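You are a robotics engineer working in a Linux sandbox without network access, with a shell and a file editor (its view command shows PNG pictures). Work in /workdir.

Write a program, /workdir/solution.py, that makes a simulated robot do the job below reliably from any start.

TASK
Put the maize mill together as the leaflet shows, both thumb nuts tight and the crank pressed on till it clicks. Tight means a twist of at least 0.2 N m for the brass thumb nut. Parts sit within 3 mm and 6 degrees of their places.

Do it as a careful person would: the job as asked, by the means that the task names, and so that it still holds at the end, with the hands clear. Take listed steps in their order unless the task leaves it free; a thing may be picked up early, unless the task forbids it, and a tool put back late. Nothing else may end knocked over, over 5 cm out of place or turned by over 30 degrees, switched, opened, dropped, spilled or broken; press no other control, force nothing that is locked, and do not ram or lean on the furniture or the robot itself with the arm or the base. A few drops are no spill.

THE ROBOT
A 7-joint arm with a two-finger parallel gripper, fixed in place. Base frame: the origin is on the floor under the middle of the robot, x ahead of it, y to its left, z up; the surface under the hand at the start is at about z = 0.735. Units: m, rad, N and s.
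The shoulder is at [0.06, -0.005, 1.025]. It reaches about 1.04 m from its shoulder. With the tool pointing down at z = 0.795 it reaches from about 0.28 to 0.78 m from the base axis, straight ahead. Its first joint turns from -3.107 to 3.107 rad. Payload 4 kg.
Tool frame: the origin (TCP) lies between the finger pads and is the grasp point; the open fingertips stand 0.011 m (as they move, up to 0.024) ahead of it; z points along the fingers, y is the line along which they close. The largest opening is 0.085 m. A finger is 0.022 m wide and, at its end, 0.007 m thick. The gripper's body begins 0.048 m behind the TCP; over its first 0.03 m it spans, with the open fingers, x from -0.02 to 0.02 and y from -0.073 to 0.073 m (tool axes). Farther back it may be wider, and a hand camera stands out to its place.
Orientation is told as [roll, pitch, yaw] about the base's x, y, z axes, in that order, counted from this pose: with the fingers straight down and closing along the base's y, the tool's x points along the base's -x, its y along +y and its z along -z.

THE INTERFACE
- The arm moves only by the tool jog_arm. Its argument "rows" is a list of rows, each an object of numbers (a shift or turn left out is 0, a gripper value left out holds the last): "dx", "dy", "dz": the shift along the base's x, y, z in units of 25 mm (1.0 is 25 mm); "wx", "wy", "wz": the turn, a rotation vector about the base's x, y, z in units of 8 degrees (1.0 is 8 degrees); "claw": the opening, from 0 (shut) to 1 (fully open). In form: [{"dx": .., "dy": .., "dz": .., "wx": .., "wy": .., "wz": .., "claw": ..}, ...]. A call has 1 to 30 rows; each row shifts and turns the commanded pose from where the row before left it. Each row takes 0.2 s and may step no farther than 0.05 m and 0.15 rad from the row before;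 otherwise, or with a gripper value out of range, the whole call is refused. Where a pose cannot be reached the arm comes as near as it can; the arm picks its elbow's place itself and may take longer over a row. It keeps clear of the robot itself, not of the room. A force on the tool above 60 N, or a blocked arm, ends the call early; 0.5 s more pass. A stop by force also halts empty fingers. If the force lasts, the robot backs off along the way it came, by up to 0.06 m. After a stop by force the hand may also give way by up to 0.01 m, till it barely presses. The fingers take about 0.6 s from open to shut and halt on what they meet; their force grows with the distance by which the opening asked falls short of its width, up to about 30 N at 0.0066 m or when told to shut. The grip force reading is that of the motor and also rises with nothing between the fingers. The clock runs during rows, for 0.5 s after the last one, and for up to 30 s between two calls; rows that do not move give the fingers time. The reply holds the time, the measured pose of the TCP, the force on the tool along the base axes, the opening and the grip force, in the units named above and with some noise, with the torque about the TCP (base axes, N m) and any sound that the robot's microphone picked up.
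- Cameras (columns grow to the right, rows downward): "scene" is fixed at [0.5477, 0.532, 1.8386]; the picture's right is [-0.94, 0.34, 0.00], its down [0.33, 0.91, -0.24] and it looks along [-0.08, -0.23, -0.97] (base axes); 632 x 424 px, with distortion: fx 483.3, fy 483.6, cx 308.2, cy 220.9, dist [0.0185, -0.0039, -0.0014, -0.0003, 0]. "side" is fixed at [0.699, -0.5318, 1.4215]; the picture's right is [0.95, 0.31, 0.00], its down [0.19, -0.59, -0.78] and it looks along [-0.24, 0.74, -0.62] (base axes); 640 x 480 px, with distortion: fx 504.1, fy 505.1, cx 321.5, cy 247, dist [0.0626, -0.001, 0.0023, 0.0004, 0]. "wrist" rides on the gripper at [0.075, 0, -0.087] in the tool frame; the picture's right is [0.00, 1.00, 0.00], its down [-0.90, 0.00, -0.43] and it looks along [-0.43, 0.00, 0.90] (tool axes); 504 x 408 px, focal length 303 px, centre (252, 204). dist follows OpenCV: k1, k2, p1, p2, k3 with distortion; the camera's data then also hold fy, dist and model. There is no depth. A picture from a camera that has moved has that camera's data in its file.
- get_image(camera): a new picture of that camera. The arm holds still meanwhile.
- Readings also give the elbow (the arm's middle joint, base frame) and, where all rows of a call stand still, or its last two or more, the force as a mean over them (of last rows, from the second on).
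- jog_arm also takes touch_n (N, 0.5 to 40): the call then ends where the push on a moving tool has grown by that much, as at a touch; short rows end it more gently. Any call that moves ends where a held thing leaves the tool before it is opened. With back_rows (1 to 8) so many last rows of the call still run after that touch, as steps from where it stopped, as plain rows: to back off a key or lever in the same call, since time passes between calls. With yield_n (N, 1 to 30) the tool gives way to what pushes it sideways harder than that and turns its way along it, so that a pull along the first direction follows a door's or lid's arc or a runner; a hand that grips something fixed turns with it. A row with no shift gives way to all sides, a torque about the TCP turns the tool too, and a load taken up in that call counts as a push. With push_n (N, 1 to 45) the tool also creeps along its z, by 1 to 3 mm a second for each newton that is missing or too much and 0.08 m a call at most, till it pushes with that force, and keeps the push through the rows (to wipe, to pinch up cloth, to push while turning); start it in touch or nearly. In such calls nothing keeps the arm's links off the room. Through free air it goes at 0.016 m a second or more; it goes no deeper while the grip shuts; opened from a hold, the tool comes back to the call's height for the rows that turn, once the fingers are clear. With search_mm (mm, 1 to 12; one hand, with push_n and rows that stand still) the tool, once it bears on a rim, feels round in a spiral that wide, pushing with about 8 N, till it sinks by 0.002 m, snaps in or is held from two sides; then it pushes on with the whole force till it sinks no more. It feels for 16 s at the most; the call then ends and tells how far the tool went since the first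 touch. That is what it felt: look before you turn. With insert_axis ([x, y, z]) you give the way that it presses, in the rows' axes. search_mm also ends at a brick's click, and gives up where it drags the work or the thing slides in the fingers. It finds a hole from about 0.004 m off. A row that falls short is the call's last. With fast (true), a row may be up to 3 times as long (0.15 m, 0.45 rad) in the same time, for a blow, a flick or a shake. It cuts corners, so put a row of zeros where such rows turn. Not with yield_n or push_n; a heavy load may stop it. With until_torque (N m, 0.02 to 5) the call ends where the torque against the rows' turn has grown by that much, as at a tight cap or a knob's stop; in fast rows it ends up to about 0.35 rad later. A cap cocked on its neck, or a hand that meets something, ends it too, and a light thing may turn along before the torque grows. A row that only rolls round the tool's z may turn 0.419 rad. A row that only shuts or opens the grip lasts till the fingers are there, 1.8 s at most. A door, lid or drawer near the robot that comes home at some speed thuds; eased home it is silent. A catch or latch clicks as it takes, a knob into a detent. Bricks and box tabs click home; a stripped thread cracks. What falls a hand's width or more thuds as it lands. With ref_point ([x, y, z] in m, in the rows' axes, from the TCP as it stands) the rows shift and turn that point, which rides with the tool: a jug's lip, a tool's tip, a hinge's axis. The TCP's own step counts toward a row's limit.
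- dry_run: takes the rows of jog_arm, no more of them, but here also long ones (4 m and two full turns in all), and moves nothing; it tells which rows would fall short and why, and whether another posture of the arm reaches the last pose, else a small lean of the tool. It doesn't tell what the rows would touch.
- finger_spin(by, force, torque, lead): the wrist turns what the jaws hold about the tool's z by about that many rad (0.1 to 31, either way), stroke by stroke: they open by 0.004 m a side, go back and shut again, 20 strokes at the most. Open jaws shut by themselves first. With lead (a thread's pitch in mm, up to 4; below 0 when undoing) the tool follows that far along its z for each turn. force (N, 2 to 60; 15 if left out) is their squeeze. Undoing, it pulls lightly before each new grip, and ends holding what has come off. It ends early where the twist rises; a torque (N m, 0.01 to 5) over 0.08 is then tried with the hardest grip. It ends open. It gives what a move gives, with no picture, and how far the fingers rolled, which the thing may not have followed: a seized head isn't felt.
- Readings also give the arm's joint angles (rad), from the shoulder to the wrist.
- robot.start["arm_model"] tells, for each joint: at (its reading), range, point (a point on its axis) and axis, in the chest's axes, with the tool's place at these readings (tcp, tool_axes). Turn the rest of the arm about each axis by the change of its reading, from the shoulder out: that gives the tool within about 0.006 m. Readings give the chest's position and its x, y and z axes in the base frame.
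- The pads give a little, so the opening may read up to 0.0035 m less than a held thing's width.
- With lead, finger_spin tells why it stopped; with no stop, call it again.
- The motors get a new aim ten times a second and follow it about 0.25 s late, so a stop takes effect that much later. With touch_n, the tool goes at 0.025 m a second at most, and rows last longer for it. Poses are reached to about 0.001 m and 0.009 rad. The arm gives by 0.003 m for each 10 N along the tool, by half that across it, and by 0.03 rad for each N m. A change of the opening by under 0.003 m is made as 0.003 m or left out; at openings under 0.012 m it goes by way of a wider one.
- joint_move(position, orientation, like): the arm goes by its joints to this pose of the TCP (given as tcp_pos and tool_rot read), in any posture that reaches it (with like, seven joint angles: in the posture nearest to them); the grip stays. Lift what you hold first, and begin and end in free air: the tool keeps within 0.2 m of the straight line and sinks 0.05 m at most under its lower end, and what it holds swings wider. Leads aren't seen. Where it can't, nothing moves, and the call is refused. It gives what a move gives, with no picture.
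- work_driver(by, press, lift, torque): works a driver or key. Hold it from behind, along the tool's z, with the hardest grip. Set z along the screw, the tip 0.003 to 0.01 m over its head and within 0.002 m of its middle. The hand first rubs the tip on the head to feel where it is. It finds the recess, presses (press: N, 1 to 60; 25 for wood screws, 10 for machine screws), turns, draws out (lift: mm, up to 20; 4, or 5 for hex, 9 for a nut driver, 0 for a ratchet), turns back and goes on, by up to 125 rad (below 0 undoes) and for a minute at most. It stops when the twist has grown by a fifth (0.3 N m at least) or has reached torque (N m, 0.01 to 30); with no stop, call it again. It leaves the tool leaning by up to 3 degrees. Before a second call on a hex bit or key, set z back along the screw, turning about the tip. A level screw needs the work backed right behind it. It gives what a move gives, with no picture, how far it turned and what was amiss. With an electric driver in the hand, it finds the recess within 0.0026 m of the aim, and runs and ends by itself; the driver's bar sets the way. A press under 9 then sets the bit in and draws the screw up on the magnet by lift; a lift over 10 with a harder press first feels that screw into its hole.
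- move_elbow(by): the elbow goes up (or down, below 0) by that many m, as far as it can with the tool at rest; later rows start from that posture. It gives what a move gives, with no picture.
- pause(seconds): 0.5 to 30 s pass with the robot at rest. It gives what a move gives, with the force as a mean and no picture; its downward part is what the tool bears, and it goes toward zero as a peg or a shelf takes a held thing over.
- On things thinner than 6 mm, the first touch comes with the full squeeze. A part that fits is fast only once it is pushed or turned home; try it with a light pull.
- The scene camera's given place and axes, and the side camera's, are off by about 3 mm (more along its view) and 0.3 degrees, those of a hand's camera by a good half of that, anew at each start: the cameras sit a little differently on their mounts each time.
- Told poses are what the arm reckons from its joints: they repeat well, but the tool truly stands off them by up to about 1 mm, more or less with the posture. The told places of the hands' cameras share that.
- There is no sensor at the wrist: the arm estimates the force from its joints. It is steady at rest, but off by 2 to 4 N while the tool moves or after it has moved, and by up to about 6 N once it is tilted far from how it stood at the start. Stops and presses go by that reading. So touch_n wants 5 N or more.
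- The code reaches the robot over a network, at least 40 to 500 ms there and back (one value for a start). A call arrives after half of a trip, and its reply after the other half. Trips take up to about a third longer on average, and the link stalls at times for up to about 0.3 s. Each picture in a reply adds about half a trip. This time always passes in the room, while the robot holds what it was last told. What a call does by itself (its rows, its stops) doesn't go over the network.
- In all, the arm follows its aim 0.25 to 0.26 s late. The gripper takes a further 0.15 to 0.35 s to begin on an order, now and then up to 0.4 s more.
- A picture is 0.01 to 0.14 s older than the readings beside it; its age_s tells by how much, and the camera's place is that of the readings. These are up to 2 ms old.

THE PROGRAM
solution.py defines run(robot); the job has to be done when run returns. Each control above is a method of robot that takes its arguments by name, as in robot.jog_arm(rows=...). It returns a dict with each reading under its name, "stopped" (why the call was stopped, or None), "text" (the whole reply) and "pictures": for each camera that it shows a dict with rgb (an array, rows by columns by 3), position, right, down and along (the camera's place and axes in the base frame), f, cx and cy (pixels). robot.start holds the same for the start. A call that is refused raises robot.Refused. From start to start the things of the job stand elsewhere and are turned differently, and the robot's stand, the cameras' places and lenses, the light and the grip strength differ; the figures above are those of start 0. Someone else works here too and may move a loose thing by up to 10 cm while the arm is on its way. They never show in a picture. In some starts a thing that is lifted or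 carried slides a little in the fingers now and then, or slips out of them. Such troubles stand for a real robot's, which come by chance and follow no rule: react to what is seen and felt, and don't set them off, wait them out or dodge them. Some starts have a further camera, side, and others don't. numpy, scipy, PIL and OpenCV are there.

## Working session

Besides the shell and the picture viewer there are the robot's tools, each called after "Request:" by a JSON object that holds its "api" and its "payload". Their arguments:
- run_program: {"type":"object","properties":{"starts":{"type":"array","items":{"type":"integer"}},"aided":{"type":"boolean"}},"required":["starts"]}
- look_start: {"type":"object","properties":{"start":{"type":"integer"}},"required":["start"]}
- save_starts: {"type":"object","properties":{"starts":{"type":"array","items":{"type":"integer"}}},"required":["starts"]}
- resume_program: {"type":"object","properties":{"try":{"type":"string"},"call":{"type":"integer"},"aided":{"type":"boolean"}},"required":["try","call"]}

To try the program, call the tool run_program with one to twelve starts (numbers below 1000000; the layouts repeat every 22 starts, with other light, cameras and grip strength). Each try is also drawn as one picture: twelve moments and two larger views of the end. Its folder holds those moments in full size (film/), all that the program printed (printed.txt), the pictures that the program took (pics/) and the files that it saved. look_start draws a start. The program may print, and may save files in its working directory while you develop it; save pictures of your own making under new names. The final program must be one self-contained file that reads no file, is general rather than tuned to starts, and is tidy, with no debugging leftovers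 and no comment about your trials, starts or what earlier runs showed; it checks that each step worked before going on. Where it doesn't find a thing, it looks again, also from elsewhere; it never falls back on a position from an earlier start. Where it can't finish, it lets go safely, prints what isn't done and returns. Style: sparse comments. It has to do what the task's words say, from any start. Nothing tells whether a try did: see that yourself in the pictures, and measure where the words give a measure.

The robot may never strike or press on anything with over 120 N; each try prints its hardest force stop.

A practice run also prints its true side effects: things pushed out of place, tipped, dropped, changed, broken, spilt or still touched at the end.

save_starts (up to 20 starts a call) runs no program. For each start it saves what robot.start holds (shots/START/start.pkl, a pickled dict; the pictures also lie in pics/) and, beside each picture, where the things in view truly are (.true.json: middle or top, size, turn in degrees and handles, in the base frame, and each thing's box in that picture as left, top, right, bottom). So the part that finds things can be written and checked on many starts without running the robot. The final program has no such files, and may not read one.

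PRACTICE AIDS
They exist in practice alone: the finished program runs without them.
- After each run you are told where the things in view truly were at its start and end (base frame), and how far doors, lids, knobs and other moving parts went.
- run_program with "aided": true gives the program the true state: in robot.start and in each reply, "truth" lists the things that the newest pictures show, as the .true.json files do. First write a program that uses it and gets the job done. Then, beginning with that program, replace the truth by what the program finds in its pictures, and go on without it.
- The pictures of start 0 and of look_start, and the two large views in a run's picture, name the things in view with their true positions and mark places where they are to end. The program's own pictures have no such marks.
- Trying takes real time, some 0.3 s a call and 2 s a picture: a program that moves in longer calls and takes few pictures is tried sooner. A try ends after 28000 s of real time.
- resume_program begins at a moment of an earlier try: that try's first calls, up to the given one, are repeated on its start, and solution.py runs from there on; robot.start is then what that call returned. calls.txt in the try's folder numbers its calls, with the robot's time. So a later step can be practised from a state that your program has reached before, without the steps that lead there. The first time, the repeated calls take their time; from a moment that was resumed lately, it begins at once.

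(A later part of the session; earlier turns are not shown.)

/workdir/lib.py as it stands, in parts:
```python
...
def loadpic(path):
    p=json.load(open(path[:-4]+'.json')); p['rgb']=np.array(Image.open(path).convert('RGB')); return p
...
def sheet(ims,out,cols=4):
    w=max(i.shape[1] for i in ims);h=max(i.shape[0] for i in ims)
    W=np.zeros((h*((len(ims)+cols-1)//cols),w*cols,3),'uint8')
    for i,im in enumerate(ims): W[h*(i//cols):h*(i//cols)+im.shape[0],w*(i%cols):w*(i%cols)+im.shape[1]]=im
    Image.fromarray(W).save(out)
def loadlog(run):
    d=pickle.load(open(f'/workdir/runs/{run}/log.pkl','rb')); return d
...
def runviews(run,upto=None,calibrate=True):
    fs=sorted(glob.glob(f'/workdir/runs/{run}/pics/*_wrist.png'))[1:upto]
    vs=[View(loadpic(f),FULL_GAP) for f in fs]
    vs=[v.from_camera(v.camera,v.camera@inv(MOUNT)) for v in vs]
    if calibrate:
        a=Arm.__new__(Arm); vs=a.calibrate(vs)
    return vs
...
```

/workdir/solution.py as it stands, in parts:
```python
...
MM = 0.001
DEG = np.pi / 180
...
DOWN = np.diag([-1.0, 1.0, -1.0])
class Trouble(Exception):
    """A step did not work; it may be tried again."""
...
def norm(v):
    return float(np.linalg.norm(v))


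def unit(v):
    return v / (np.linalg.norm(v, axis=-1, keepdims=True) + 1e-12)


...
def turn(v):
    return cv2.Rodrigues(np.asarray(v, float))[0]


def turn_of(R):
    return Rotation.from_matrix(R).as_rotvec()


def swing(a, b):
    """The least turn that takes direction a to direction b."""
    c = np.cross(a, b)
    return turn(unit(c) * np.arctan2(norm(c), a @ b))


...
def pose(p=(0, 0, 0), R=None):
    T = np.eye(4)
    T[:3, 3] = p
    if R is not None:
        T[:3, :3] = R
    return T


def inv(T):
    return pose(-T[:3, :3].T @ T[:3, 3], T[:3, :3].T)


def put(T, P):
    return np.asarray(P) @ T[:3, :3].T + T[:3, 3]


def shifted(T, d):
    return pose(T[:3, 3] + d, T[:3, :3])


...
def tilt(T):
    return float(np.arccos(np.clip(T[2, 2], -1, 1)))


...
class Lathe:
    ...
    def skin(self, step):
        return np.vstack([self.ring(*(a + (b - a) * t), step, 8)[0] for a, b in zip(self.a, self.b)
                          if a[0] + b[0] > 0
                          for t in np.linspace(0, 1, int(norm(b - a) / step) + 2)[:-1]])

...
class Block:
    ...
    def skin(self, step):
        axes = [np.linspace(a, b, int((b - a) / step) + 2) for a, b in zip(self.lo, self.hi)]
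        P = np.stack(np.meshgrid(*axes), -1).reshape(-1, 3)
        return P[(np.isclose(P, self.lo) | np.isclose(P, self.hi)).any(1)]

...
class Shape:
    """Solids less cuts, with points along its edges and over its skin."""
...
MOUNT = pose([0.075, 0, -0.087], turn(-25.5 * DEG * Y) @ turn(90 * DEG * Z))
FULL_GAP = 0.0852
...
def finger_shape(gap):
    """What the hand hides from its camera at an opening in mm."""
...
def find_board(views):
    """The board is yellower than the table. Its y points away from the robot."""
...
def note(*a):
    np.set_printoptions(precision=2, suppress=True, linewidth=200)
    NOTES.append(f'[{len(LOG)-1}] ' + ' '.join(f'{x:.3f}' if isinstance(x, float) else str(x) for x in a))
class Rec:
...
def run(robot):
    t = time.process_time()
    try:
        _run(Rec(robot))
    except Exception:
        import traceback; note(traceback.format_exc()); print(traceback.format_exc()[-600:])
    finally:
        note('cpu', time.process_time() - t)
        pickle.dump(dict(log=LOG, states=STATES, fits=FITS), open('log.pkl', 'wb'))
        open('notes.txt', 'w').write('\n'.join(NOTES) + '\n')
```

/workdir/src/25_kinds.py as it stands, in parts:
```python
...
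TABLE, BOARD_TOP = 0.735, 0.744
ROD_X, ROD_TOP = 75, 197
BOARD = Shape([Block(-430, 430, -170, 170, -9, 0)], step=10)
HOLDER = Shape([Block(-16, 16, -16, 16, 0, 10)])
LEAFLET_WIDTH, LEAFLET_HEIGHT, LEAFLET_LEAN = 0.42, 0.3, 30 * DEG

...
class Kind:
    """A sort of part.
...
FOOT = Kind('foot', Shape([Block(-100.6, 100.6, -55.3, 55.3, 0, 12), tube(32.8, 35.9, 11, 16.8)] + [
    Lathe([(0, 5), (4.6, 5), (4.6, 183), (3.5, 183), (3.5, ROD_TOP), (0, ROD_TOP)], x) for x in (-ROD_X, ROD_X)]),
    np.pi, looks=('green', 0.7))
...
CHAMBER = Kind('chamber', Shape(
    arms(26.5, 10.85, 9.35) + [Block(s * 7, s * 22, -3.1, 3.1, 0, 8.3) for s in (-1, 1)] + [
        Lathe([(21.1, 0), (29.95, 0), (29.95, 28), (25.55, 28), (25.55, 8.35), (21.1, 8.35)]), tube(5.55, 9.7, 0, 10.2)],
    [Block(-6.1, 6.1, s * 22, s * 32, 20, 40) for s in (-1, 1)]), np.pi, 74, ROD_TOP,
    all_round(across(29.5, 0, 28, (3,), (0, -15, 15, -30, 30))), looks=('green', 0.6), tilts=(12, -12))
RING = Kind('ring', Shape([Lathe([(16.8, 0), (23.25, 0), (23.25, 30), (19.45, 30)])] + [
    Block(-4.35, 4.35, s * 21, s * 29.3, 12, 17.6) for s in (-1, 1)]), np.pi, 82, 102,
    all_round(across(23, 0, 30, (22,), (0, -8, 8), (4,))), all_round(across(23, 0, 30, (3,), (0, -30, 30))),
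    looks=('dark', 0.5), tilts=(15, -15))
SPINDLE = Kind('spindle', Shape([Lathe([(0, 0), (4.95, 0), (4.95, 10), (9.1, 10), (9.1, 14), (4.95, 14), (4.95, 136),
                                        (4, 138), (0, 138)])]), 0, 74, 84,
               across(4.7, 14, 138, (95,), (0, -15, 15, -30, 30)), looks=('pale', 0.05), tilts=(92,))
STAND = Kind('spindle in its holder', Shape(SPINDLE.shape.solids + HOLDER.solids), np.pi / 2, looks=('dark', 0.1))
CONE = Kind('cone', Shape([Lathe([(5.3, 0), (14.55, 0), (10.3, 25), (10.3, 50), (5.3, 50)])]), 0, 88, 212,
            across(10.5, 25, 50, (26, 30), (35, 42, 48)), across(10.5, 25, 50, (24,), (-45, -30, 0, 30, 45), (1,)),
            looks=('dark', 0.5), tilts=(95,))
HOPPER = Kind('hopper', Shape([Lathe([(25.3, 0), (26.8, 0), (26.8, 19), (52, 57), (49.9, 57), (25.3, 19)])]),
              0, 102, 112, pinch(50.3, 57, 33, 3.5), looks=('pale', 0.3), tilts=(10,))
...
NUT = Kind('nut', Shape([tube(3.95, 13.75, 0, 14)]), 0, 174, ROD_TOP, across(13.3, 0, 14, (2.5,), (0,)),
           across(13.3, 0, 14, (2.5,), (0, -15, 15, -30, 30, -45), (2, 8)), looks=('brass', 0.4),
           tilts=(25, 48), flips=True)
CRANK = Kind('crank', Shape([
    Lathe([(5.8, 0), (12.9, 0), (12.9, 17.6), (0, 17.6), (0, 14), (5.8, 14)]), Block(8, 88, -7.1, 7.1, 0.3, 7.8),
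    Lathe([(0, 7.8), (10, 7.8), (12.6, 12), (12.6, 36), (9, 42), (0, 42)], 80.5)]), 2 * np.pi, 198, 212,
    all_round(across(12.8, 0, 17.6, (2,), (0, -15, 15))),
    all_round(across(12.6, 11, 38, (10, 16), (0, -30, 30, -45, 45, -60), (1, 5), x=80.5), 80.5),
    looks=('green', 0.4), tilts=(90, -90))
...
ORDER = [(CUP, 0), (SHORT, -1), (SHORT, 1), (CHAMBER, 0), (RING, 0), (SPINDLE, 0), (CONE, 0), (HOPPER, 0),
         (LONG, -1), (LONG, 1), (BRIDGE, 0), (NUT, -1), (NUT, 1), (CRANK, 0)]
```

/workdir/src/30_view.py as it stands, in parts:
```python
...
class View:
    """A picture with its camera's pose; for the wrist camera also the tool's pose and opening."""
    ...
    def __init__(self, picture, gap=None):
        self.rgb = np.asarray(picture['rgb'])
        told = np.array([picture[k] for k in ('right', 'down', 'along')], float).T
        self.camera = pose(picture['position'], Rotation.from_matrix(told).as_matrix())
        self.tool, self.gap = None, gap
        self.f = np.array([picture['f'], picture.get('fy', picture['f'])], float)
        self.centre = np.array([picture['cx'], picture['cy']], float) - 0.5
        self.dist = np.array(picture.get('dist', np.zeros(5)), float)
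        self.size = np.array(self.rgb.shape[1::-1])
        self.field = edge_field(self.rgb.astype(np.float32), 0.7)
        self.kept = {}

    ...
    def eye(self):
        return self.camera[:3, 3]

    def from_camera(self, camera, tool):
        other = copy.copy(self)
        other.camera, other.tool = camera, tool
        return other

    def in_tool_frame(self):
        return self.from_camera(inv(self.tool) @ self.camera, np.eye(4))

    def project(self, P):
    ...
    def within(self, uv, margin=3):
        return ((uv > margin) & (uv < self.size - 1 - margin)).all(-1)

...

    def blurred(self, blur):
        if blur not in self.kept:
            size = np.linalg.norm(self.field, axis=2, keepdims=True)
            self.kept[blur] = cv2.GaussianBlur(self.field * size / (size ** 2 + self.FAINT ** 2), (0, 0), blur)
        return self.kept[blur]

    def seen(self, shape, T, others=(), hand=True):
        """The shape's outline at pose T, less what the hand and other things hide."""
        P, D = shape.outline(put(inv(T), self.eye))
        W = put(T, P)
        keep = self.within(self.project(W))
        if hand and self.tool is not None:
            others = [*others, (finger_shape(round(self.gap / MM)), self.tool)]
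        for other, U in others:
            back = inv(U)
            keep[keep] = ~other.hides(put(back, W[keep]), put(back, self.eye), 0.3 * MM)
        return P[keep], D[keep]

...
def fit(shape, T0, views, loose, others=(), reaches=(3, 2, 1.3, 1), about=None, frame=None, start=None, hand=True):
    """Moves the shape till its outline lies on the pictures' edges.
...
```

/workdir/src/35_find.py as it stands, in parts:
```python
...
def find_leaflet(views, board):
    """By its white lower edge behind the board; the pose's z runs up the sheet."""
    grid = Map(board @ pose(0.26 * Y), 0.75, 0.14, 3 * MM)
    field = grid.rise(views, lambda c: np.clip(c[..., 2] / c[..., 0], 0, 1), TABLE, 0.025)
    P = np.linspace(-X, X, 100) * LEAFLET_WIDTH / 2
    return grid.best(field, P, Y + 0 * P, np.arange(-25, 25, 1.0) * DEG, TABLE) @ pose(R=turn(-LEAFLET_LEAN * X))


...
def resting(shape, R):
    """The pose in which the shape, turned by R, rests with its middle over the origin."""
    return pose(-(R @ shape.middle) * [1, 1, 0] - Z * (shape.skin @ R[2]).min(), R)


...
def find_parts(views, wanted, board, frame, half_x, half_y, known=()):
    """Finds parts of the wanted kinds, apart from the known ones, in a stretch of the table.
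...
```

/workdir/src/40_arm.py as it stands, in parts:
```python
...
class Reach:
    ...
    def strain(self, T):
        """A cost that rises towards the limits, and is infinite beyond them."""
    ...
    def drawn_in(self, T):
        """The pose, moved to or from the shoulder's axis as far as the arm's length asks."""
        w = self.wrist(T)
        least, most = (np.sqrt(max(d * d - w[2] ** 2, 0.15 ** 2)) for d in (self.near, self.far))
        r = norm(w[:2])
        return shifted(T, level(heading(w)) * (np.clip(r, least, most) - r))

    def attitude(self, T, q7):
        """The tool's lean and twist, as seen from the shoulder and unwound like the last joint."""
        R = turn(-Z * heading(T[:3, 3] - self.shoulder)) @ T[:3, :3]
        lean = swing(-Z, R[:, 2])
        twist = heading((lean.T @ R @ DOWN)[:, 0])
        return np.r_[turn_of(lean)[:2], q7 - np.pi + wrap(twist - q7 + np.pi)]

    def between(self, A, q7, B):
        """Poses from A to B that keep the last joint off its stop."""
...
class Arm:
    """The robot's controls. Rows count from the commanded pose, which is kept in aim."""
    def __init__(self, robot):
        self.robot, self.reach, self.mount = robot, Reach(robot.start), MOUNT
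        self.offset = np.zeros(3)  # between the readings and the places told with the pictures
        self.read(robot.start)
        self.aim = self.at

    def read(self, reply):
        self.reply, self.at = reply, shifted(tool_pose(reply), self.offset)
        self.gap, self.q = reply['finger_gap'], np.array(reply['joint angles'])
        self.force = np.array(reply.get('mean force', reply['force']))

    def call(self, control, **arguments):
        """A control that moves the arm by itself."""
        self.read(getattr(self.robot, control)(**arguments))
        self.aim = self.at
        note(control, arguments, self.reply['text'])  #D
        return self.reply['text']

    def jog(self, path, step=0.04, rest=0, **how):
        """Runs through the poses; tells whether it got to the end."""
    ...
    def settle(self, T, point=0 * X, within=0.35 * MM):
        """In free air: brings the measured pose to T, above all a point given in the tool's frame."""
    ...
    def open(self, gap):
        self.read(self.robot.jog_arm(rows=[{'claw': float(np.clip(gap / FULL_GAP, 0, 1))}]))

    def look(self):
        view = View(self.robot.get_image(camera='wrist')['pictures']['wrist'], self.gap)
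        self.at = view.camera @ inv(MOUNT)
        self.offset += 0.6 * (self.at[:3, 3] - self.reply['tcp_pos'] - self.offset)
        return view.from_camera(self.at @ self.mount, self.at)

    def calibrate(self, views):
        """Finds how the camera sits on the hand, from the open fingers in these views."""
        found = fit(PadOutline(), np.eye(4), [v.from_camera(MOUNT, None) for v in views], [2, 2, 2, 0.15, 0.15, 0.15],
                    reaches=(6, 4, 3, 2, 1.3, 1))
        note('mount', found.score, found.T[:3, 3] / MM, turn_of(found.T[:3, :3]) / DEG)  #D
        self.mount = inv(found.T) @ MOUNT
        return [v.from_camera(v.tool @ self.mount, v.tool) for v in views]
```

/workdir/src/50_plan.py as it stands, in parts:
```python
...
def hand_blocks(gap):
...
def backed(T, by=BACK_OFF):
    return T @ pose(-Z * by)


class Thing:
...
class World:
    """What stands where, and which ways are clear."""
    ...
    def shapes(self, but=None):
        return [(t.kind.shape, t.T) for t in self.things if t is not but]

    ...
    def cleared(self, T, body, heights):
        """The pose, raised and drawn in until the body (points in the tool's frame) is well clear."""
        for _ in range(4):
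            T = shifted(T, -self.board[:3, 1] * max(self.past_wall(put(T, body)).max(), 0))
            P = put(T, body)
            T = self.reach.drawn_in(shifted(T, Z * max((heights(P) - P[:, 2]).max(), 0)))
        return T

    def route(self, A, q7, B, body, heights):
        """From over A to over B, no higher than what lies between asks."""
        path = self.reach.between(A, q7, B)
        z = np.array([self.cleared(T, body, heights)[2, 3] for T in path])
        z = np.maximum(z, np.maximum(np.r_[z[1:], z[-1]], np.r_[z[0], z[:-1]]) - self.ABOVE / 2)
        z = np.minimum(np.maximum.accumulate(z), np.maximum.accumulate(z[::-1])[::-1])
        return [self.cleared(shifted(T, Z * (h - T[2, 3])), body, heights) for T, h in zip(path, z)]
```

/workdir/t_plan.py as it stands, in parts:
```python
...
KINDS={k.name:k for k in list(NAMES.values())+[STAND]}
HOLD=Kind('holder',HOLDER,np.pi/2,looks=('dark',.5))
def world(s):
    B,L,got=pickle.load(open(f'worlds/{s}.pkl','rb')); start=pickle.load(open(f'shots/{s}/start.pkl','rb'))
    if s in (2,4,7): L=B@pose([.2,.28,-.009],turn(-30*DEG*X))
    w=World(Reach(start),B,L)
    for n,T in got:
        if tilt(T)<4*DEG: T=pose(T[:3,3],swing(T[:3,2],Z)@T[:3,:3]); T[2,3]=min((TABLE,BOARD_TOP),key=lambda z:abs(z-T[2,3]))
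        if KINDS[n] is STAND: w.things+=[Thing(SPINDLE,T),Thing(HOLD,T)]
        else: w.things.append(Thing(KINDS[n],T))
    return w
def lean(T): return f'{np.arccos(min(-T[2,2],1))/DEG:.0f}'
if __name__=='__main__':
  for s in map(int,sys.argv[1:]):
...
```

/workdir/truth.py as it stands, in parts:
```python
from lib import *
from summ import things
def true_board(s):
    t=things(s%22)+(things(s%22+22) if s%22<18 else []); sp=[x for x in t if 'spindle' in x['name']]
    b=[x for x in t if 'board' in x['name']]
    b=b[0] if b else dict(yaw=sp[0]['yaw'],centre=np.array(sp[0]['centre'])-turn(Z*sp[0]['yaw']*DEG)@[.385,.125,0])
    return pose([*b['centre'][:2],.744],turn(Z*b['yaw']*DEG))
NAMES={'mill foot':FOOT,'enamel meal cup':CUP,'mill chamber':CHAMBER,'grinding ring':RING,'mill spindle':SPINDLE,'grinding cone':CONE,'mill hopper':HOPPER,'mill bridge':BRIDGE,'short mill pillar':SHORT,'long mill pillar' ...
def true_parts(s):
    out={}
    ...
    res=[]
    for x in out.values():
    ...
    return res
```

```bash
cd /workdir && python - <<'E'
p='/workdir/src/25_kinds.py'; s=open(p).read()
s=s.replace("""HOLDER = Shape([Block(-16, 16, -16, 16, 0, 10)])
""","")
s=s.replace("""STAND = Kind('spindle in its holder', Shape(SPINDLE.shape.solids + HOLDER.solids), np.pi / 2, looks=('dark', 0.1))""",
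"""HOLDER = Kind('holder', Shape([Block(-16, 16, -16, 16, 0, 10)]), np.pi / 2, looks=('dark', 0.1))
STAND = Kind('spindle in its holder', Shape(SPINDLE.shape.solids + HOLDER.shape.solids), np.pi / 2, looks=('dark', 0.1))""")
open(p,'w').write(s)
p='/workdir/t_plan.py'; s=open(p).read()
s=s.replace("HOLD=Kind('holder',HOLDER,np.pi/2,looks=('dark',.5))\n","").replace("Thing(HOLD,T)","Thing(HOLDER,T)")
open(p,'w').write(s)
p='/workdir/src/30_view.py'; s=open(p).read()
a=s.index("    def blurred(self"); b=s.index("    def seen(self")
s=s[:a]+s[b:]
open(p,'w').write(s)
p='/workdir/src/40_arm.py'; s=open(p).read()
s=s.replace("""        view = View(self.robot.get_image(camera='wrist')['pictures']['wrist'], self.gap)
""","""        view = View(self.robot.get_image(camera='wrist')['pictures']['wrist'], self.gap)
        view.id = len(LOG) - 1  #D
""")
open(p,'w').write(s)
E
cat > src/60_job.py <<'E'


# ---------------------------------------------------------------- the job

GUIDES = {RING: CHAMBER, SPINDLE: CHAMBER, CONE: SPINDLE, HOPPER: RING, CRANK: SPINDLE}


def upright(T):
    return pose(T[:3, 3], swing(T[:3, 2], Z) @ T[:3, :3])


class Job:
    def __init__(self, robot):
        self.robot, self.arm = robot, Arm(robot)
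        self.world = self.lens = None
        self.load = self.hold = None  # the thing in the fingers, and its pose in the tool's frame

    def one(self, kind):
        return next(t for t in self.world.things if t.kind is kind)

    # -- moving

    def body(self):
        points = [block.skin(0.015) for block in hand_blocks(self.arm.gap)]
        return np.vstack(points + [put(self.hold, self.load.kind.shape.skin)] if self.load else points)

    def travel(self, T):
        """Goes over what is in the way, to the lowest clear pose above T."""
        arm = self.arm
        path = self.world.route(arm.aim, arm.q[6], T, self.body(), self.world.heights(self.load))
        rise = path[0][2, 3] - arm.aim[2, 3]
        up = [arm.reach.drawn_in(shifted(arm.aim, z * Z)) for z in np.linspace(0, rise, int(rise / 0.015) + 2)[1:]]
        ways = unit(np.diff([U[:3, 3] for U in path], axis=0))
        for i in np.nonzero((ways[1:] * ways[:-1]).sum(1) < 0.7)[0][::-1]:
            path.insert(i + 1, path[i + 1])
        if rise > 2 * MM and not arm.jog(up) or not arm.jog(path, 0.03, rest=1):
            raise Trouble('the arm was stopped on its way')

    def descend(self, T):
        """Comes down from where travel ends."""
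        arm = self.arm
        drop = arm.aim[2, 3] - T[2, 3]
        path = [arm.reach.drawn_in(shifted(T, z * Z)) for z in np.linspace(drop, 0, int(abs(drop) / 0.015) + 2)[1:]]
        if not arm.jog(path, touch_n=8):
            raise Trouble('the hand met something on its way down')

    def withdraw(self, opening):
        arm = self.arm
        arm.open(opening)
        self.load = None
        arm.jog([backed(arm.aim)], 0.008)

    # -- looking

    def survey(self):
        arm = self.arm
        scene = View(self.robot.start['pictures']['scene'])
        board, views = find_board([scene]), []
        for v, lean, way in ((-0.035, 0, 1), (0.04, 25, -1)):
            for u in np.linspace(-0.36, 0.36, 5) * way:
                T = board @ pose([u, v, 0.255], turn(lean * DEG * X) @ turn(-Z * np.pi / 2) @ DOWN)
                arm.jog(arm.reach.between(arm.aim, arm.q[6], arm.reach.drawn_in(T))[1:], 0.05, rest=1)
                views.append(arm.look())
        views = arm.calibrate(views)
        board = fit(BOARD, find_board(views + [scene]), views, [10, 10, 2, 0.1, 0.1, 2], reaches=(8, 5, 3, 2, 1.3, 1)).T
        self.world, self.lens = World(arm.reach, board, find_leaflet(views + [scene], board)), views[0]
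        wanted = [FOOT] + [STAND if kind is SPINDLE else kind for kind, _ in ORDER]
        for kind, T, merit in find_parts(views, wanted, board, board, 0.56, 0.27):
            note('found', kind.name, merit, T[:3, 3], tilt(T) / DEG)  #D
            self.world.things += [Thing(k, self.rested(T)) for k in ((SPINDLE, HOLDER) if kind is STAND else (kind,))]

    def rested(self, T):
        """The pose, set flat on the board or the table if it is nearly so."""
        floor = min((TABLE, BOARD_TOP), key=lambda z: abs(T[2, 3] - MM - z))
        if tilt(T) < 3.5 * DEG and abs(T[2, 3] - floor) < 5 * MM:
            return upright(shifted(T, Z * (floor - T[2, 3])))
        return T

    def look_round(self, T, target, back):
        """Pictures of the target from either side of a tool pose, if possible in its attitude."""
        world, body, heights = self.world, self.body(), self.world.heights(self.load)
        plumb = pose(target, swing(T[:3, 2], -Z) @ T[:3, :3])
        spots = [U @ pose([0, y, -b]) for U, b in ((T, back), (plumb, back + 0.03)) for y in (-0.045, 0.045)]
        views = []
        for U in spots:
            U = world.cleared(U, body, heights)
            lens = self.lens.from_camera(U @ MOUNT, U)
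            if len(views) < 2 and lens.within(lens.project(target), 30) and self.arm.reach.strain(U) < np.inf:
                self.travel(U)
                views.append(self.arm.look())
        return views

    def others(self, but):
        return [(t.kind.shape, self.arm.at @ self.hold if t is self.load else t.T) for t in self.world.things if t is not but]

    def measure(self, thing, views):
        """Refines where a loose thing is."""
        shape, others = thing.kind.shape, self.world.shapes(thing)
        found = fit(shape, thing.T, views, [3, 3, 2, 3, 3, 3], others, (6, 4, 3, 2, 1.3, 1))
        keep('measure', thing, found, views, others)  #D
        if tilt(self.rested(found.T)) < 1e-6:
            found = fit(shape, self.rested(found.T), views, [2, 2, 0.7, 0.2, 0.2, 3], others, (2, 1.3, 1), about=0 * X)
            keep('  flat', thing, found, views, others)  #D
        if found.score < 0.3:
            raise Trouble(f'the {thing.kind.name} is not where it was')
        thing.T = found.T

    def measure_hold(self, views):
        views = [v.in_tool_frame() for v in views]
        found = fit(self.load.kind.shape, self.hold, views, [1, 0.4, 1, 0.4, 1, 1], reaches=(4, 3, 2, 1.3, 1), about=put(inv(self.hold), 0 * X))
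        keep('hold', Thing(self.load.kind, self.hold), found, views, [])  #D
        self.hold = found.T

    def measure_mill(self, thing, views, loose):
        """Refines where the foot or a fitted part is; what is on the foot goes along with it."""
        world = self.world
        fits = None
        views = [v.holding(self.load.kind.shape, self.hold) if self.load else v for v in views]
        others = [(t.kind.shape, t.T) for t in world.things if t not in (thing, self.load)]
        found = fit(thing.kind.shape, thing.T, views, loose, others, (4, 3, 2, 1.3, 1), about=0 * X)
        keep('mill', thing, found, views, others)  #D
        move = found.T @ inv(thing.T)
        for t in world.things:
            if t is thing or thing.kind is FOOT and t.fitted:
                t.T = move @ t.T
        return found

    # -- handling

    def take(self, thing, plan):
        arm, grip = self.arm, plan.grip
        thing.T = plan.source
        arm.open(FULL_GAP)
        views = self.look_round(thing.T @ grip.T, thing.middle, 0.07)
        self.measure(thing, views)
        self.travel(backed(thing.T @ grip.T))
        arm.open(grip.opening)
        self.descend(backed(thing.T @ grip.T))
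        arm.settle(backed(thing.T @ grip.T), within=MM)
        self.measure(thing, views + [arm.look()])
        T = thing.T @ grip.T
        if not arm.jog([shifted(arm.aim, T[:3, 3] - arm.at[:3, 3])], 0.004, touch_n=7):
            raise Trouble(f'the fingers met something beside the {thing.kind.name}')
        arm.settle(pose(T[:3, 3], arm.at[:3, :3]), within=0.5 * MM)
        arm.open(0)
        note('gripped', thing.kind.name, arm.gap / MM, grip.width / MM, arm.reply['grasp_force'], arm.force)  #D
        if not -4.5 * MM < arm.gap - grip.width < 2 * MM:
            raise Trouble(f'the {thing.kind.name} is not in the fingers')
        off = inv(T) @ arm.at
        self.load, self.hold = thing, inv(grip.T @ pose(off[:3, 3] * [1, 0, 1], turn(turn_of(off[:3, :3]) * Y)))
        self.measure_hold([arm.look()])  #D
        arm.jog([shifted(arm.aim, 0.02 * Z)], 0.004)

    def height(self):
        """Of the held part over the board."""
        return (self.arm.at @ self.hold)[2, 3] - self.one(FOOT).T[2, 3]

    def sink(self, to, step, touch):
        """Straight down until the held part is at a height; tells whether it got there untouched."""
        arm = self.arm
        free = arm.jog([shifted(arm.aim, Z * (to - self.height()))], step, touch_n=touch)
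        note('  sink', to / MM, free, self.height() / MM, arm.force, np.array(arm.reply['ft_torque']), arm.reply['stopped'])  #D
        return free

    def install(self, plan):
        arm, thing, foot = self.arm, self.load, self.one(FOOT)
        kind = thing.kind
        guide = self.one(GUIDES.get(kind, FOOT))
        relative = inv(foot.T) @ plan.place

        def over(height):
            P = upright(foot.T @ relative)
            at = put(foot.T, relative[:3, 3] * [1, 1, 0] + height * Z)
            if guide is not foot:
                at = put(guide.T, Z * put(inv(guide.T), at)[2])
            return pose(at, P[:3, :3]) @ inv(self.hold)

        mouth = put(foot.T, relative[:3, 3] * [1, 1, 0] + kind.mouth * Z)
        views = self.look_round(over(kind.mouth + 0.015), mouth, 0.01)
        self.travel(over(kind.mouth + 0.012))
        self.descend(over(kind.mouth + 0.012))
        for height in (0.012, 0.005):
            arm.settle(over(kind.mouth + height), self.hold[:3, 3], MM)
            views.append(arm.look())
            self.measure_hold(views)
            self.measure_mill(foot, views, [2, 2, 0.7, 0.1, 0.1, 1])
            if guide is not foot:
                self.measure_mill(guide, views, [1, 1, 0.5, 1, 1, 1])
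        arm.settle(over(kind.mouth + 0.004), self.hold[:3, 3])
        entered = max(kind.mouth - (0.018 if kind.mouth == ROD_TOP * MM else 0.006), kind.seat + 0.003)
        for attempt in range(3):
            free = True
            for to, step in ((entered, 1.2 * MM), (kind.seat + 0.004, 4 * MM), (kind.seat - 0.003, MM)):
                if free and self.height() > to + MM:
                    free = self.sink(to, step, 7)
            if self.height() < (183 * MM if kind is NUT else kind.mouth - 0.004 if kind is CRANK else kind.seat) + 2 * MM:
                break
            arm.call('jog_arm', rows=[{}] * 5, push_n=10, search_mm=4, insert_axis=[0, 0, -1])
            note('  searched', self.height() / MM)  #D
        else:
            raise Trouble(f'the {kind.name} does not go down')
        arm.look()  #D
        if kind is NUT:
            for _ in range(4):
                text = arm.call('finger_spin', by=31, force=15, torque=0.3, lead=1.25)
                note('  spun', self.height() / MM)  #D
                if 'twist' in text:
                    break
        if kind is CRANK:
            arm.call('jog_arm', rows=[{}] * 15, push_n=30)
            note('  pressed', self.height() / MM)  #D
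            arm.jog([shifted(arm.aim, Z * 0.003 * arm.force[2] / 10)], 0.002)
        thing.T = arm.at @ self.hold
        self.withdraw(plan.grip.opening)
        thing.T, thing.fitted = upright(foot.T @ relative), True
        views = [arm.look()]
        self.travel(arm.aim)
        arm.open(FULL_GAP)
        views += self.look_round(arm.aim, thing.middle, 0.02)
        self.measure_mill(foot, views, [2, 2, 0.7, 0.1, 0.1, 1])
        self.measure_mill(thing, views, [2, 2, 3, 2, 2, 3])
        note('SEATED', kind.name, (inv(foot.T) @ thing.T)[:3, 3] / MM, tilt(thing.T) / DEG)  #D

    def roomy_places(self, thing):
        """Upright poses on the board with the most room round them."""
        world, kind = self.world, thing.kind
        spots = put(world.board, [(u, v, 0) for u in np.arange(-0.36, 0.37, 0.02) for v in np.arange(-0.13, 0.1, 0.02)])
        cloud = world.cloud(thing)
        cloud = cloud[cloud[:, 2] > BOARD_TOP + 2 * MM]
        room = np.minimum(cKDTree(cloud[:, :2]).query(spots[:, :2])[0],
                          cKDTree(cloud[cloud[:, 2] > BOARD_TOP + 0.1, :2]).query(spots[:, :2])[0] - 0.05)
        merit = np.minimum(room, kind.shape.radius + 0.05) - 0.25 * np.abs(np.hypot(*(spots - world.reach.shoulder).T[:2]) - 0.47)
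        places = []
        for _ in range(3):
            spot = spots[merit.argmax()]
            merit[np.linalg.norm(spots - spot, axis=1) < 0.08] = -1
            places += [P for P in (shifted(resting(kind.shape, S[:3, :3]), spot) for S in SPINS[::2])
                       if (world.floor(put(P, kind.shape.skin)) == BOARD_TOP).all()
                       and cKDTree(cloud[:, :2]).query(put(P, kind.shape.skin)[:, :2])[0].min() > 0.015]
        return places

    def set_down(self, plan):
        arm, thing = self.arm, self.load
        above = shifted(plan.place, 0.02 * Z)
        self.travel(above @ inv(self.hold))
        views = [arm.look()]
        self.descend(above @ inv(self.hold))
        self.measure_hold(views + [arm.look()])
        arm.settle(shifted(plan.place, 0.006 * Z) @ inv(self.hold), within=MM)
        self.sink(-0.003, MM, 5)
        thing.T = self.rested(upright(arm.at @ self.hold))
        self.withdraw(plan.grip.opening)

    def fit_part(self, kind, side):
        world = self.world
        for attempt in range(4):
            seat = upright(self.one(FOOT).T) @ pose([side * ROD_X * MM, 0, kind.seat])
            places = [seat @ S for S in (SPINS[::12] if kind.period else SPINS)]
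            loose = [t for t in world.things if t.kind is kind and not t.fitted]
            if not loose:
                raise Trouble(f'no {kind.name} is to be seen')
            plans = [(world.plan(t, kind.grips, places, kind.mouth - kind.seat + 0.012), t) for t in loose]
            direct = any(p for p, _ in plans)
            if not direct:
                plans = [(world.plan(t, [*kind.grips, *kind.spare], self.roomy_places(t), 0.02), t) for t in loose]
            if not any(p for p, _ in plans):
                raise Trouble(f'the {kind.name} cannot be gripped')
            plan, thing = min((p for p in plans if p[0]), key=lambda p: p[0].cost)
            note('PLAN', kind.name, side, direct, plan.cost, 'lean', np.arccos(-plan.grip.T[2, 2] * 0.99999) / DEG)  #D
            self.take(thing, plan)
            if direct:
                return self.install(plan)
            self.set_down(plan)

    def work(self):
        if not resumed(self):  #D
            self.survey()
        for step, (kind, side) in enumerate(ORDER):
            if skip(self, step): continue  #D
            self.fit_part(kind, side)
        self.travel(shifted(self.arm.aim, 0.05 * Z))


def run(robot):
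    try:
        Job(robot).work()
    except Trouble as trouble:
        note('TROUBLE', trouble)  #D
        print('Not done:', trouble)
E
python - <<'E'
p='/workdir/src/30_view.py'; s=open(p).read()
s=s.replace("""        self.tool, self.gap = None, gap
""","""        self.tool, self.gap, self.load = None, gap, []
""")
s=s.replace("""    def in_tool_frame(self):""","""    def holding(self, shape, hold):
        other = copy.copy(self)
        other.load = [(shape, self.tool @ hold)]
        return other

    def in_tool_frame(self):""")
s=s.replace("others = [*others, (finger_shape(round(self.gap / MM)), self.tool)]","others = [*others, *self.load, (finger_shape(round(self.gap / MM)), self.tool)]")
open(p,'w').write(s)
E
cat > dev.py <<'E'


import pickle, time, os, json
NOTES = []
LOG = []
STATES = {}
FITS = []
KINDS = {k.name: k for k in list(globals().values()) if isinstance(k, Kind)}
RESUME = None
def note(*a):
    np.set_printoptions(precision=2, suppress=True, linewidth=200)
    NOTES.append(f'[{len(LOG)-1}] ' + ' '.join(f'{x:.2f}' if isinstance(x, float) else str(x).replace('\n', ' | ') for x in a))
def shape_name(s):
    return next((k.name for k in KINDS.values() if k.shape is s), None)
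def keep(label, thing, found, views, others):
    d = np.r_[(put(found.T, 0 * X) - put(thing.T, 0 * X)) / MM, turn_of(found.T[:3, :3] @ thing.T[:3, :3].T) / DEG]
    note(f'  #{len(FITS)}', label, thing.kind.name, found.score, np.array(found.scores), found.count, 'moved', d)
    FITS.append(dict(label=label, kind=thing.kind.name, T0=thing.T, T=found.T, others=[(shape_name(s), T) for s, T in others],
                     views=[(v.id, v.camera, v.tool, v.gap, [(shape_name(s), T) for s, T in v.load]) for v in views]))
class Rec:
    def __init__(s, robot):
        global RESUME
        s._r = robot; s.start = robot.start; s.Refused = robot.Refused
        if os.path.exists('/workdir/resume.json') and robot.start['clock'] > 0:
            for name in json.load(open('/workdir/resume.json')):
                old = pickle.load(open(f'/workdir/runs/{name}/log.pkl', 'rb'))
                for step, st in old['states'].items():
                    if abs(old['log'][st['call']][2].get('clock', -9) - robot.start['clock']) < 3 and norm(np.array(old['log'][st['call']][2]['tcp_pos']) - robot.start['tcp_pos']) < .002:
                        RESUME = dict(st, step=step, now=robot.start); LOG[:] = old['log'][:st['call'] + 1]; s.start = LOG[0][2]
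                        STATES.update({k: v for k, v in old['states'].items() if k < step})
            assert RESUME
        else:
            s.keep('start', {}, robot.start)
    def keep(s, n, k, r):
        r = dict(r); r['pictures'] = {c: {a: b for a, b in p.items() if a != 'rgb'} for c, p in r.get('pictures', {}).items()}
        LOG.append((n, k, r))
    def __getattr__(s, n):
        def f(**k):
            r = getattr(s._r, n)(**k); s.keep(n, k, r)
            if 'hear' in r['text'] or 'sound' in r['text']: note('SOUND', [l for l in r['text'].split('\n') if 'hear' in l or 'sound' in l])
            return r
        return f
def resumed(job):
    if RESUME is None: return False
    st = RESUME; arm = job.arm
    arm.mount, arm.offset = st['mount'], st['offset']; arm.read(st['now']); arm.aim = st['aim']
    job.world = World(arm.reach, st['board'], np.eye(4)); job.world.fixed = st['fixed']
    for n, T, f in st['things']:
        t = Thing(KINDS[n], T); t.fitted = f; job.world.things.append(t)
    job.lens = arm.look()
    return True
def skip(job, step):
    if RESUME is not None and step < RESUME['step']: return True
    arm = job.arm
    arm.jog([arm.aim])
    STATES[step] = dict(call=len(LOG) - 1, mount=arm.mount, offset=arm.offset.copy(), aim=arm.aim, board=job.world.board, fixed=job.world.fixed,
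                        things=[(t.kind.name, t.T, t.fitted) for t in job.world.things])
    note('STEP', step, 'clock', arm.reply['clock'], 'cpu', time.process_time() - T_START)
    save()
    return False
def save():
    pickle.dump(dict(log=LOG, states=STATES, fits=FITS, first=RESUME['call'] if RESUME else 0), open('log.pkl', 'wb'))
    open('notes.txt', 'w').write('\n'.join(NOTES) + '\n')
_run = run
def run(robot):
    global T_START
    T_START = time.process_time()
    try:
        _run(Rec(robot))
    except Exception:
        import traceback; note(traceback.format_exc()); print(traceback.format_exc()[-600:])
    finally:
        note('cpu', time.process_time() - T_START)
        save()
E
cat > build.sh <<'E'
cat src/[0-6]*.py dev.py > solution.py && python -c "import solution"
E
sh build.sh
```

```text
(no output)
```

Request:
{"api": "run_program", "payload": {"starts": [0,5]}}

```text
start 0: the program ran to its end; ended at 153 s after 57 calls; force stops 0; side effects: mill cup is still touched; picture: runs/006_start0/film.png
truly, at the start (base frame, m): mill foot middle [0.471, 0.282, 0.843], turned -129.0 degrees; enamel meal cup middle [0.342, 0.45, 0.769], turned -60.0 degrees; mill chamber middle [0.292, 0.614, 0.758], turned -167.0 degrees; grinding ring middle [0.1, 0.39, 0.759], turned 88.0 degrees; mill spindle middle [0.768, 0.098, 0.813], turned -45.0 degrees; grinding cone middle [0.037, 0.502, 0.769], turned -25.0 degrees; mill hopper middle [0.619, 0.21, 0.772], turned -45.0 degrees; mill bridge middle [0.602, 0.079, 0.755], turned -48.0 degrees; short mill pillar middle [0.356, 0.136, 0.775], turned -60.0 degrees; long mill pillar middle [0.228, 0.461, 0.785], turned -45.0 degrees; short mill pillar middle [0.136, 0.605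, 0.775], turned -92.0 degrees; long mill pillar middle [0.135, 0.553, 0.785], turned -45.0 degrees; mill crank middle [0.63, -0.09, 0.756], turned 53.0 degrees; brass thumb nut middle [0.319, 0.215, 0.751], turned 139.0 degrees; brass thumb nut middle [0.261, 0.207, 0.751], turned 48.0 degrees; mill parts board middle [0.406, 0.279, 0.745], turned -45.0 degrees
truly, at the end (base frame, m): mill foot middle [0.471, 0.282, 0.843], turned -129.0 degrees; enamel meal cup middle [0.469, 0.281, 0.787], turned -23.0 degrees; mill chamber middle [0.292, 0.614, 0.758], turned -167.0 degrees; grinding ring middle [0.1, 0.39, 0.759], turned 88.0 degrees; mill spindle middle [0.768, 0.098, 0.813], turned -45.0 degrees; grinding cone middle [0.037, 0.502, 0.769], turned -25.0 degrees; mill hopper middle [0.619, 0.21, 0.772], turned -45.0 degrees; mill bridge middle [0.602, 0.079, 0.755], turned -48.0 degrees; short mill pillar middle [0.356, 0.136, 0.775], turned -60.0 degrees; long mill pillar middle [0.228, 0.461, 0.785], turned -45.0 degrees; short mill pillar middle [0.136, 0.605, 0.775], turned -92.0 degrees; long mill pillar middle [0.135, 0.553, 0.785], turned -45.0 degrees; mill crank middle [0.63, -0.09, 0.756], turned 53.0 degrees; brass thumb nut middle [0.319, 0.215, 0.751], turned 139.0 degrees; brass thumb nut middle [0.261, 0.207, 0.751], turned 48.0 degrees; mill parts board middle [0.406, 0.279, 0.745], turned -45.0 degrees
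truly, parts that move: meter cupboard door turns from 0 (shut) to 105 (open) degrees: 0 at the start, 0 to 0 on the way, 0 at the end
Not done: the cup does not go down

start 5: the program ran to its end; ended at 176 s after 62 calls; force stops 0; side effects: mill cup is still touched; picture: runs/006_start5/film.png
truly, at the start (base frame, m): mill foot middle [0.535, -0.013, 0.843], turned 90.0 degrees; enamel meal cup middle [0.709, 0.051, 0.769], turned -174.0 degrees; mill chamber middle [0.687, 0.315, 0.758], turned 161.0 degrees; grinding ring middle [0.458, 0.238, 0.759], turned 81.0 degrees; mill spindle middle [0.657, -0.419, 0.813], turned -91.0 degrees; grinding cone middle [0.438, 0.393, 0.769], turned -27.0 degrees; mill hopper middle [0.637, -0.234, 0.772], turned -91.0 degrees; mill bridge middle [0.528, -0.362, 0.755], turned -152.0 degrees; short mill pillar middle [0.477, 0.158, 0.775], turned 17.0 degrees; long mill pillar middle [0.553, 0.223, 0.785], turned -91.0 degrees; short mill pillar middle [0.627, -0.011, 0.775], turned 86.0 degrees; long mill pillar middle [0.556, 0.353, 0.785], turned -91.0 degrees; mill crank middle [0.348, -0.029, 0.756], turned 84.0 degrees; brass thumb nut middle [0.403, -0.444, 0.751], turned -97.0 degrees; brass thumb nut middle [0.396, -0.256, 0.751], turned -59.0 degrees; mill parts board middle [0.542, -0.032, 0.745], turned -91.0 degrees
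truly, at the end (base frame, m): mill foot middle [0.535, -0.014, 0.843], turned 90.0 degrees; enamel meal cup middle [0.536, -0.019, 0.79], turned 81.0 degrees; mill chamber middle [0.687, 0.315, 0.758], turned 161.0 degrees; grinding ring middle [0.458, 0.238, 0.759], turned 81.0 degrees; mill spindle middle [0.657, -0.42, 0.813], turned -91.0 degrees; grinding cone middle [0.438, 0.393, 0.769], turned -27.0 degrees; mill hopper middle [0.637, -0.234, 0.772], turned -91.0 degrees; mill bridge middle [0.527, -0.363, 0.755], turned -152.0 degrees; short mill pillar middle [0.477, 0.158, 0.775], turned 17.0 degrees; long mill pillar middle [0.553, 0.223, 0.785], turned -91.0 degrees; short mill pillar middle [0.627, -0.011, 0.775], turned 86.0 degrees; long mill pillar middle [0.556, 0.353, 0.785], turned -91.0 degrees; mill crank middle [0.348, -0.029, 0.756], turned 84.0 degrees; brass thumb nut middle [0.402, -0.445, 0.751], turned -97.0 degrees; brass thumb nut middle [0.396, -0.256, 0.751], turned -59.0 degrees; mill parts board middle [0.541, -0.032, 0.745], turned -91.0 degrees
truly, parts that move: meter cupboard door turns from 0 (shut) to 105 (open) degrees: 0 at the start, 0 to 0 on the way, 0 at the end
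Not done: the cup does not go down
```

```bash
cd /workdir && grep -v cand runs/006_start0/notes.txt | grep -v found | cut -c1-330
```

```text
[20] mount 0.87 [ 1.76 -2.    0.04] [0.04 0.04 0.04]
[21] STEP 0 clock 59.10 cpu 29.34
[21] PLAN cup 0 True 2.89 lean 10.50
[26]   #0 measure cup 0.81 [0.8  0.84] 765 moved [ 0.03  0.05 -0.4  -0.52  0.41 -0.06]
[26]   #1   flat cup 0.80 [0.79 0.84] 766 moved [ 0.21  0.33 -0.24 -0.23  0.17 -0.08]
[30]   settled 1 [ 0.01  0.17 -1.35] [ 0.25  2.96 -0.57]
[31]   #2 measure cup 0.81 [0.8  0.84 0.82] 1095 moved [-0.15 -0.21 -0.11 -0.23  0.23 -0.07]
[31]   #3   flat cup 0.81 [0.79 0.84 0.82] 1098 moved [-0.01 -0.02  0.   -0.04  0.05 -0.08]
[32]   settled 0 [0.07 0.33 0.41] [0. 0. 0.]
[33] gripped cup 4.80 5.00 27.70 [-0.25  1.35  2.46]
[34]   #4 hold cup 0.71 [0.74] 284 moved [-0.25 -0.6   0.31 -0.08 -0.58 -0.31]
[43]   settled 1 [-0.55  0.48  0.04] [-0.1  -1.97  0.16]
[44]   #5 hold cup 0.67 [0.69 0.65 0.71] 861 moved [ 0.2  -0.04 -0.06 -0.1   0.03 -0.09]
[44]   #6 mill foot 0.64 [0.61 0.71 0.6 ] 1122 moved [ 0.34 -0.66  1.25 -0.12 -0.05  0.05]
[45]   settled 1 [-0.49 -0.41 -0.27] [ 1.21  1.52 -0.56]
[46]   #7 hold cup 0.68 [0.69 0.64 0.71 0.7 ] 1148 moved [ 0.    0.01  0.03 -0.01  0.   -0.  ]
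[46]   #8 mill foot 0.63 [0.63 0.68 0.61 0.6 ] 1496 moved [ 0.01 -0.08  0.22 -0.16 -0.01  0.03]
[50]   settled 4 [ 0.04 -0.3   0.11] [ 0.49 -0.11 -0.17]
[51]   sink 15.00 True 15.47 [1.1 2.7 1.8] [-0.27  0.1  -0.08] None
[52]   halted stopped in row 6: the force on the tool changed by as much as was asked; the commanded pose now lies on the row's line, as far along as the tool got [1.7 2.2 2.6] [ 0.65  0.65 -0.19  1.8   0.45  0.68  0.01] [0.41 1.08 5.52]
[52]   sink 9.00 False 14.99 [1.7 2.2 2.6] [-0.24  0.27 -0.04] stopped in row 6: the force on the tool changed by as much as was asked; the commanded pose now lies on the row's line, as far along as the tool got
[53] jog_arm {'rows': [{}, {}, {}, {}, {}], 'push_n': 10, 'search_mm': 4, 'insert_axis': [0, 0, -1]} clock: 114.5 | tcp_pos: [0.4341, 0.2987, 0.8186] | tool_rot: [0.185, 0.023, -2.005] | force: [-0.2, 1.9, 8.9] | mean force: [0.19, 0.58, 8.59] | ft_torque: [-0.11, 0.36, -0.1] | finger_gap: 0.0048 | grasp_force: 27.3 | joint angl
[53]   searched 14.40
[54]   halted stopped in row 6: the force on the tool changed by as much as was asked; the commanded pose now lies on the row's line, as far along as the tool got [-0.3  1.2  1.3] [ 0.65  0.64 -0.18  1.81  0.46  0.67  0.  ] [ 0.6 -1.1  5.7]
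[54]   sink 9.00 False 14.69 [-0.3  1.2  1.3] [-0.13  0.06 -0.24] stopped in row 6: the force on the tool changed by as much as was asked; the commanded pose now lies on the row's line, as far along as the tool got
[55] jog_arm {'rows': [{}, {}, {}, {}, {}], 'push_n': 10, 'search_mm': 4, 'insert_axis': [0, 0, -1]} clock: 133.6 | tcp_pos: [0.4342, 0.2977, 0.8183] | tool_rot: [0.183, 0.016, -1.986] | force: [1.4, 0.9, 9.5] | mean force: [0.93, 1.31, 8.41] | ft_torque: [-0.18, 0.26, 0.04] | finger_gap: 0.0045 | grasp_force: 27.2 | joint angle
[55]   searched 14.01
[56]   halted stopped in row 6: the force on the tool changed by as much as was asked; the commanded pose now lies on the row's line, as far along as the tool got [1.1 1.6 2.4] [ 0.65  0.64 -0.18  1.81  0.45  0.67  0.  ] [-0.2  -0.1   5.11]
[56]   sink 9.00 False 14.11 [1.1 1.6 2.4] [-0.25  0.22  0.  ] stopped in row 6: the force on the tool changed by as much as was asked; the commanded pose now lies on the row's line, as far along as the tool got
[57] jog_arm {'rows': [{}, {}, {}, {}, {}], 'push_n': 10, 'search_mm': 4, 'insert_axis': [0, 0, -1]} clock: 152.9 | tcp_pos: [0.4335, 0.297, 0.8181] | tool_rot: [0.189, 0.016, -1.983] | force: [0.8, -0.3, 9.3] | mean force: [1.84, 1.13, 8.45] | ft_torque: [-0.08, -0.02, 0.01] | finger_gap: 0.0045 | grasp_force: 26.9 | joint angl
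[57]   searched 14.05
[57] TROUBLE the cup does not go down
[57] cpu 31.57
```

```bash
cd /workdir && cat > show.py <<'E'
from lib import *
KINDS={k.name:k for k in list(globals().values()) if isinstance(k,Kind)}
def picfiles(run,d):
    fs=sorted(glob.glob(f'/workdir/runs/{run}/pics/*_wrist.png'),key=lambda f:int(f.split('/')[-1].split('_')[0]))
    ids=[i for i,(n,k,r) in enumerate(d['log']) if n=='get_image' and k['camera']=='wrist']
    return dict(zip(ids[::-1],fs[::-1]))
def fitviews(run,d,F):
    files=picfiles(run,d); out=[]
    for i,cam,tool,gap,load in F['views']:
        v=View(loadpic(files[i]),gap).from_camera(cam,tool); v.load=[(KINDS[n].shape,T) for n,T in load]; v.id=i; out.append(v)
    return out
def draw(v,shape,T,others,size=380,box=None,full=False):
    P,D=v.seen(shape,T,others); uv=v.project(put(T,P))
    if full or not len(uv): box=(0,-48,504,456)
    if box is None:
        c=(uv.min(0)+uv.max(0))/2; h=(uv.max(0)-uv.min(0)).max()/2+15; box=(c[0]-h,c[1]-h,c[0]+h,c[1]+h)
    s=size/(box[2]-box[0]); M=np.array([[s,0,-box[0]*s],[0,s,-box[1]*s]],float)
    im=cv2.warpAffine((255*(v.rgb/255)**.7).astype('uint8'),M,(size,size),flags=cv2.INTER_CUBIC)
    for u in uv: cv2.circle(im,tuple(np.int32((u-box[:2])*s*16)),13,(255,0,255),-1,cv2.LINE_AA,4)
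    return im
if __name__=='__main__':
    run=sys.argv[1]; d=loadlog(run); ims=[]
    for a in sys.argv[2:]:
        if a[0]=='p':
            i=int(a[1:]); files=picfiles(run,d); i=min(files,key=lambda j:abs(j-i))
            im=cv2.resize((255*(loadpic(files[i])['rgb']/255)**.7).astype('uint8'),(380,308),interpolation=cv2.INTER_AREA); cv2.putText(im,f'p{i}',(3,15),0,.5,(0,255,255),1); ims.append(im); continue
        n,_,w=a.rstrip('f').partition(':'); F=d['fits'][int(n)]; vs=fitviews(run,d,F)
        for v in ([vs[int(w)]] if w else vs):
            im=draw(v,KINDS[F['kind']].shape,F['T'],[(KINDS[k].shape,T) for k,T in F['others']],full=a.endswith('f'))
            cv2.putText(im,f"#{n} {F['label']} p{v.id}",(3,15),0,.5,(0,255,255),1); ims.append(im)
    sheet(ims,'v/a.png',4)
E
python show.py 006_start0 3 4 7 8
```

```text
(no output)
```

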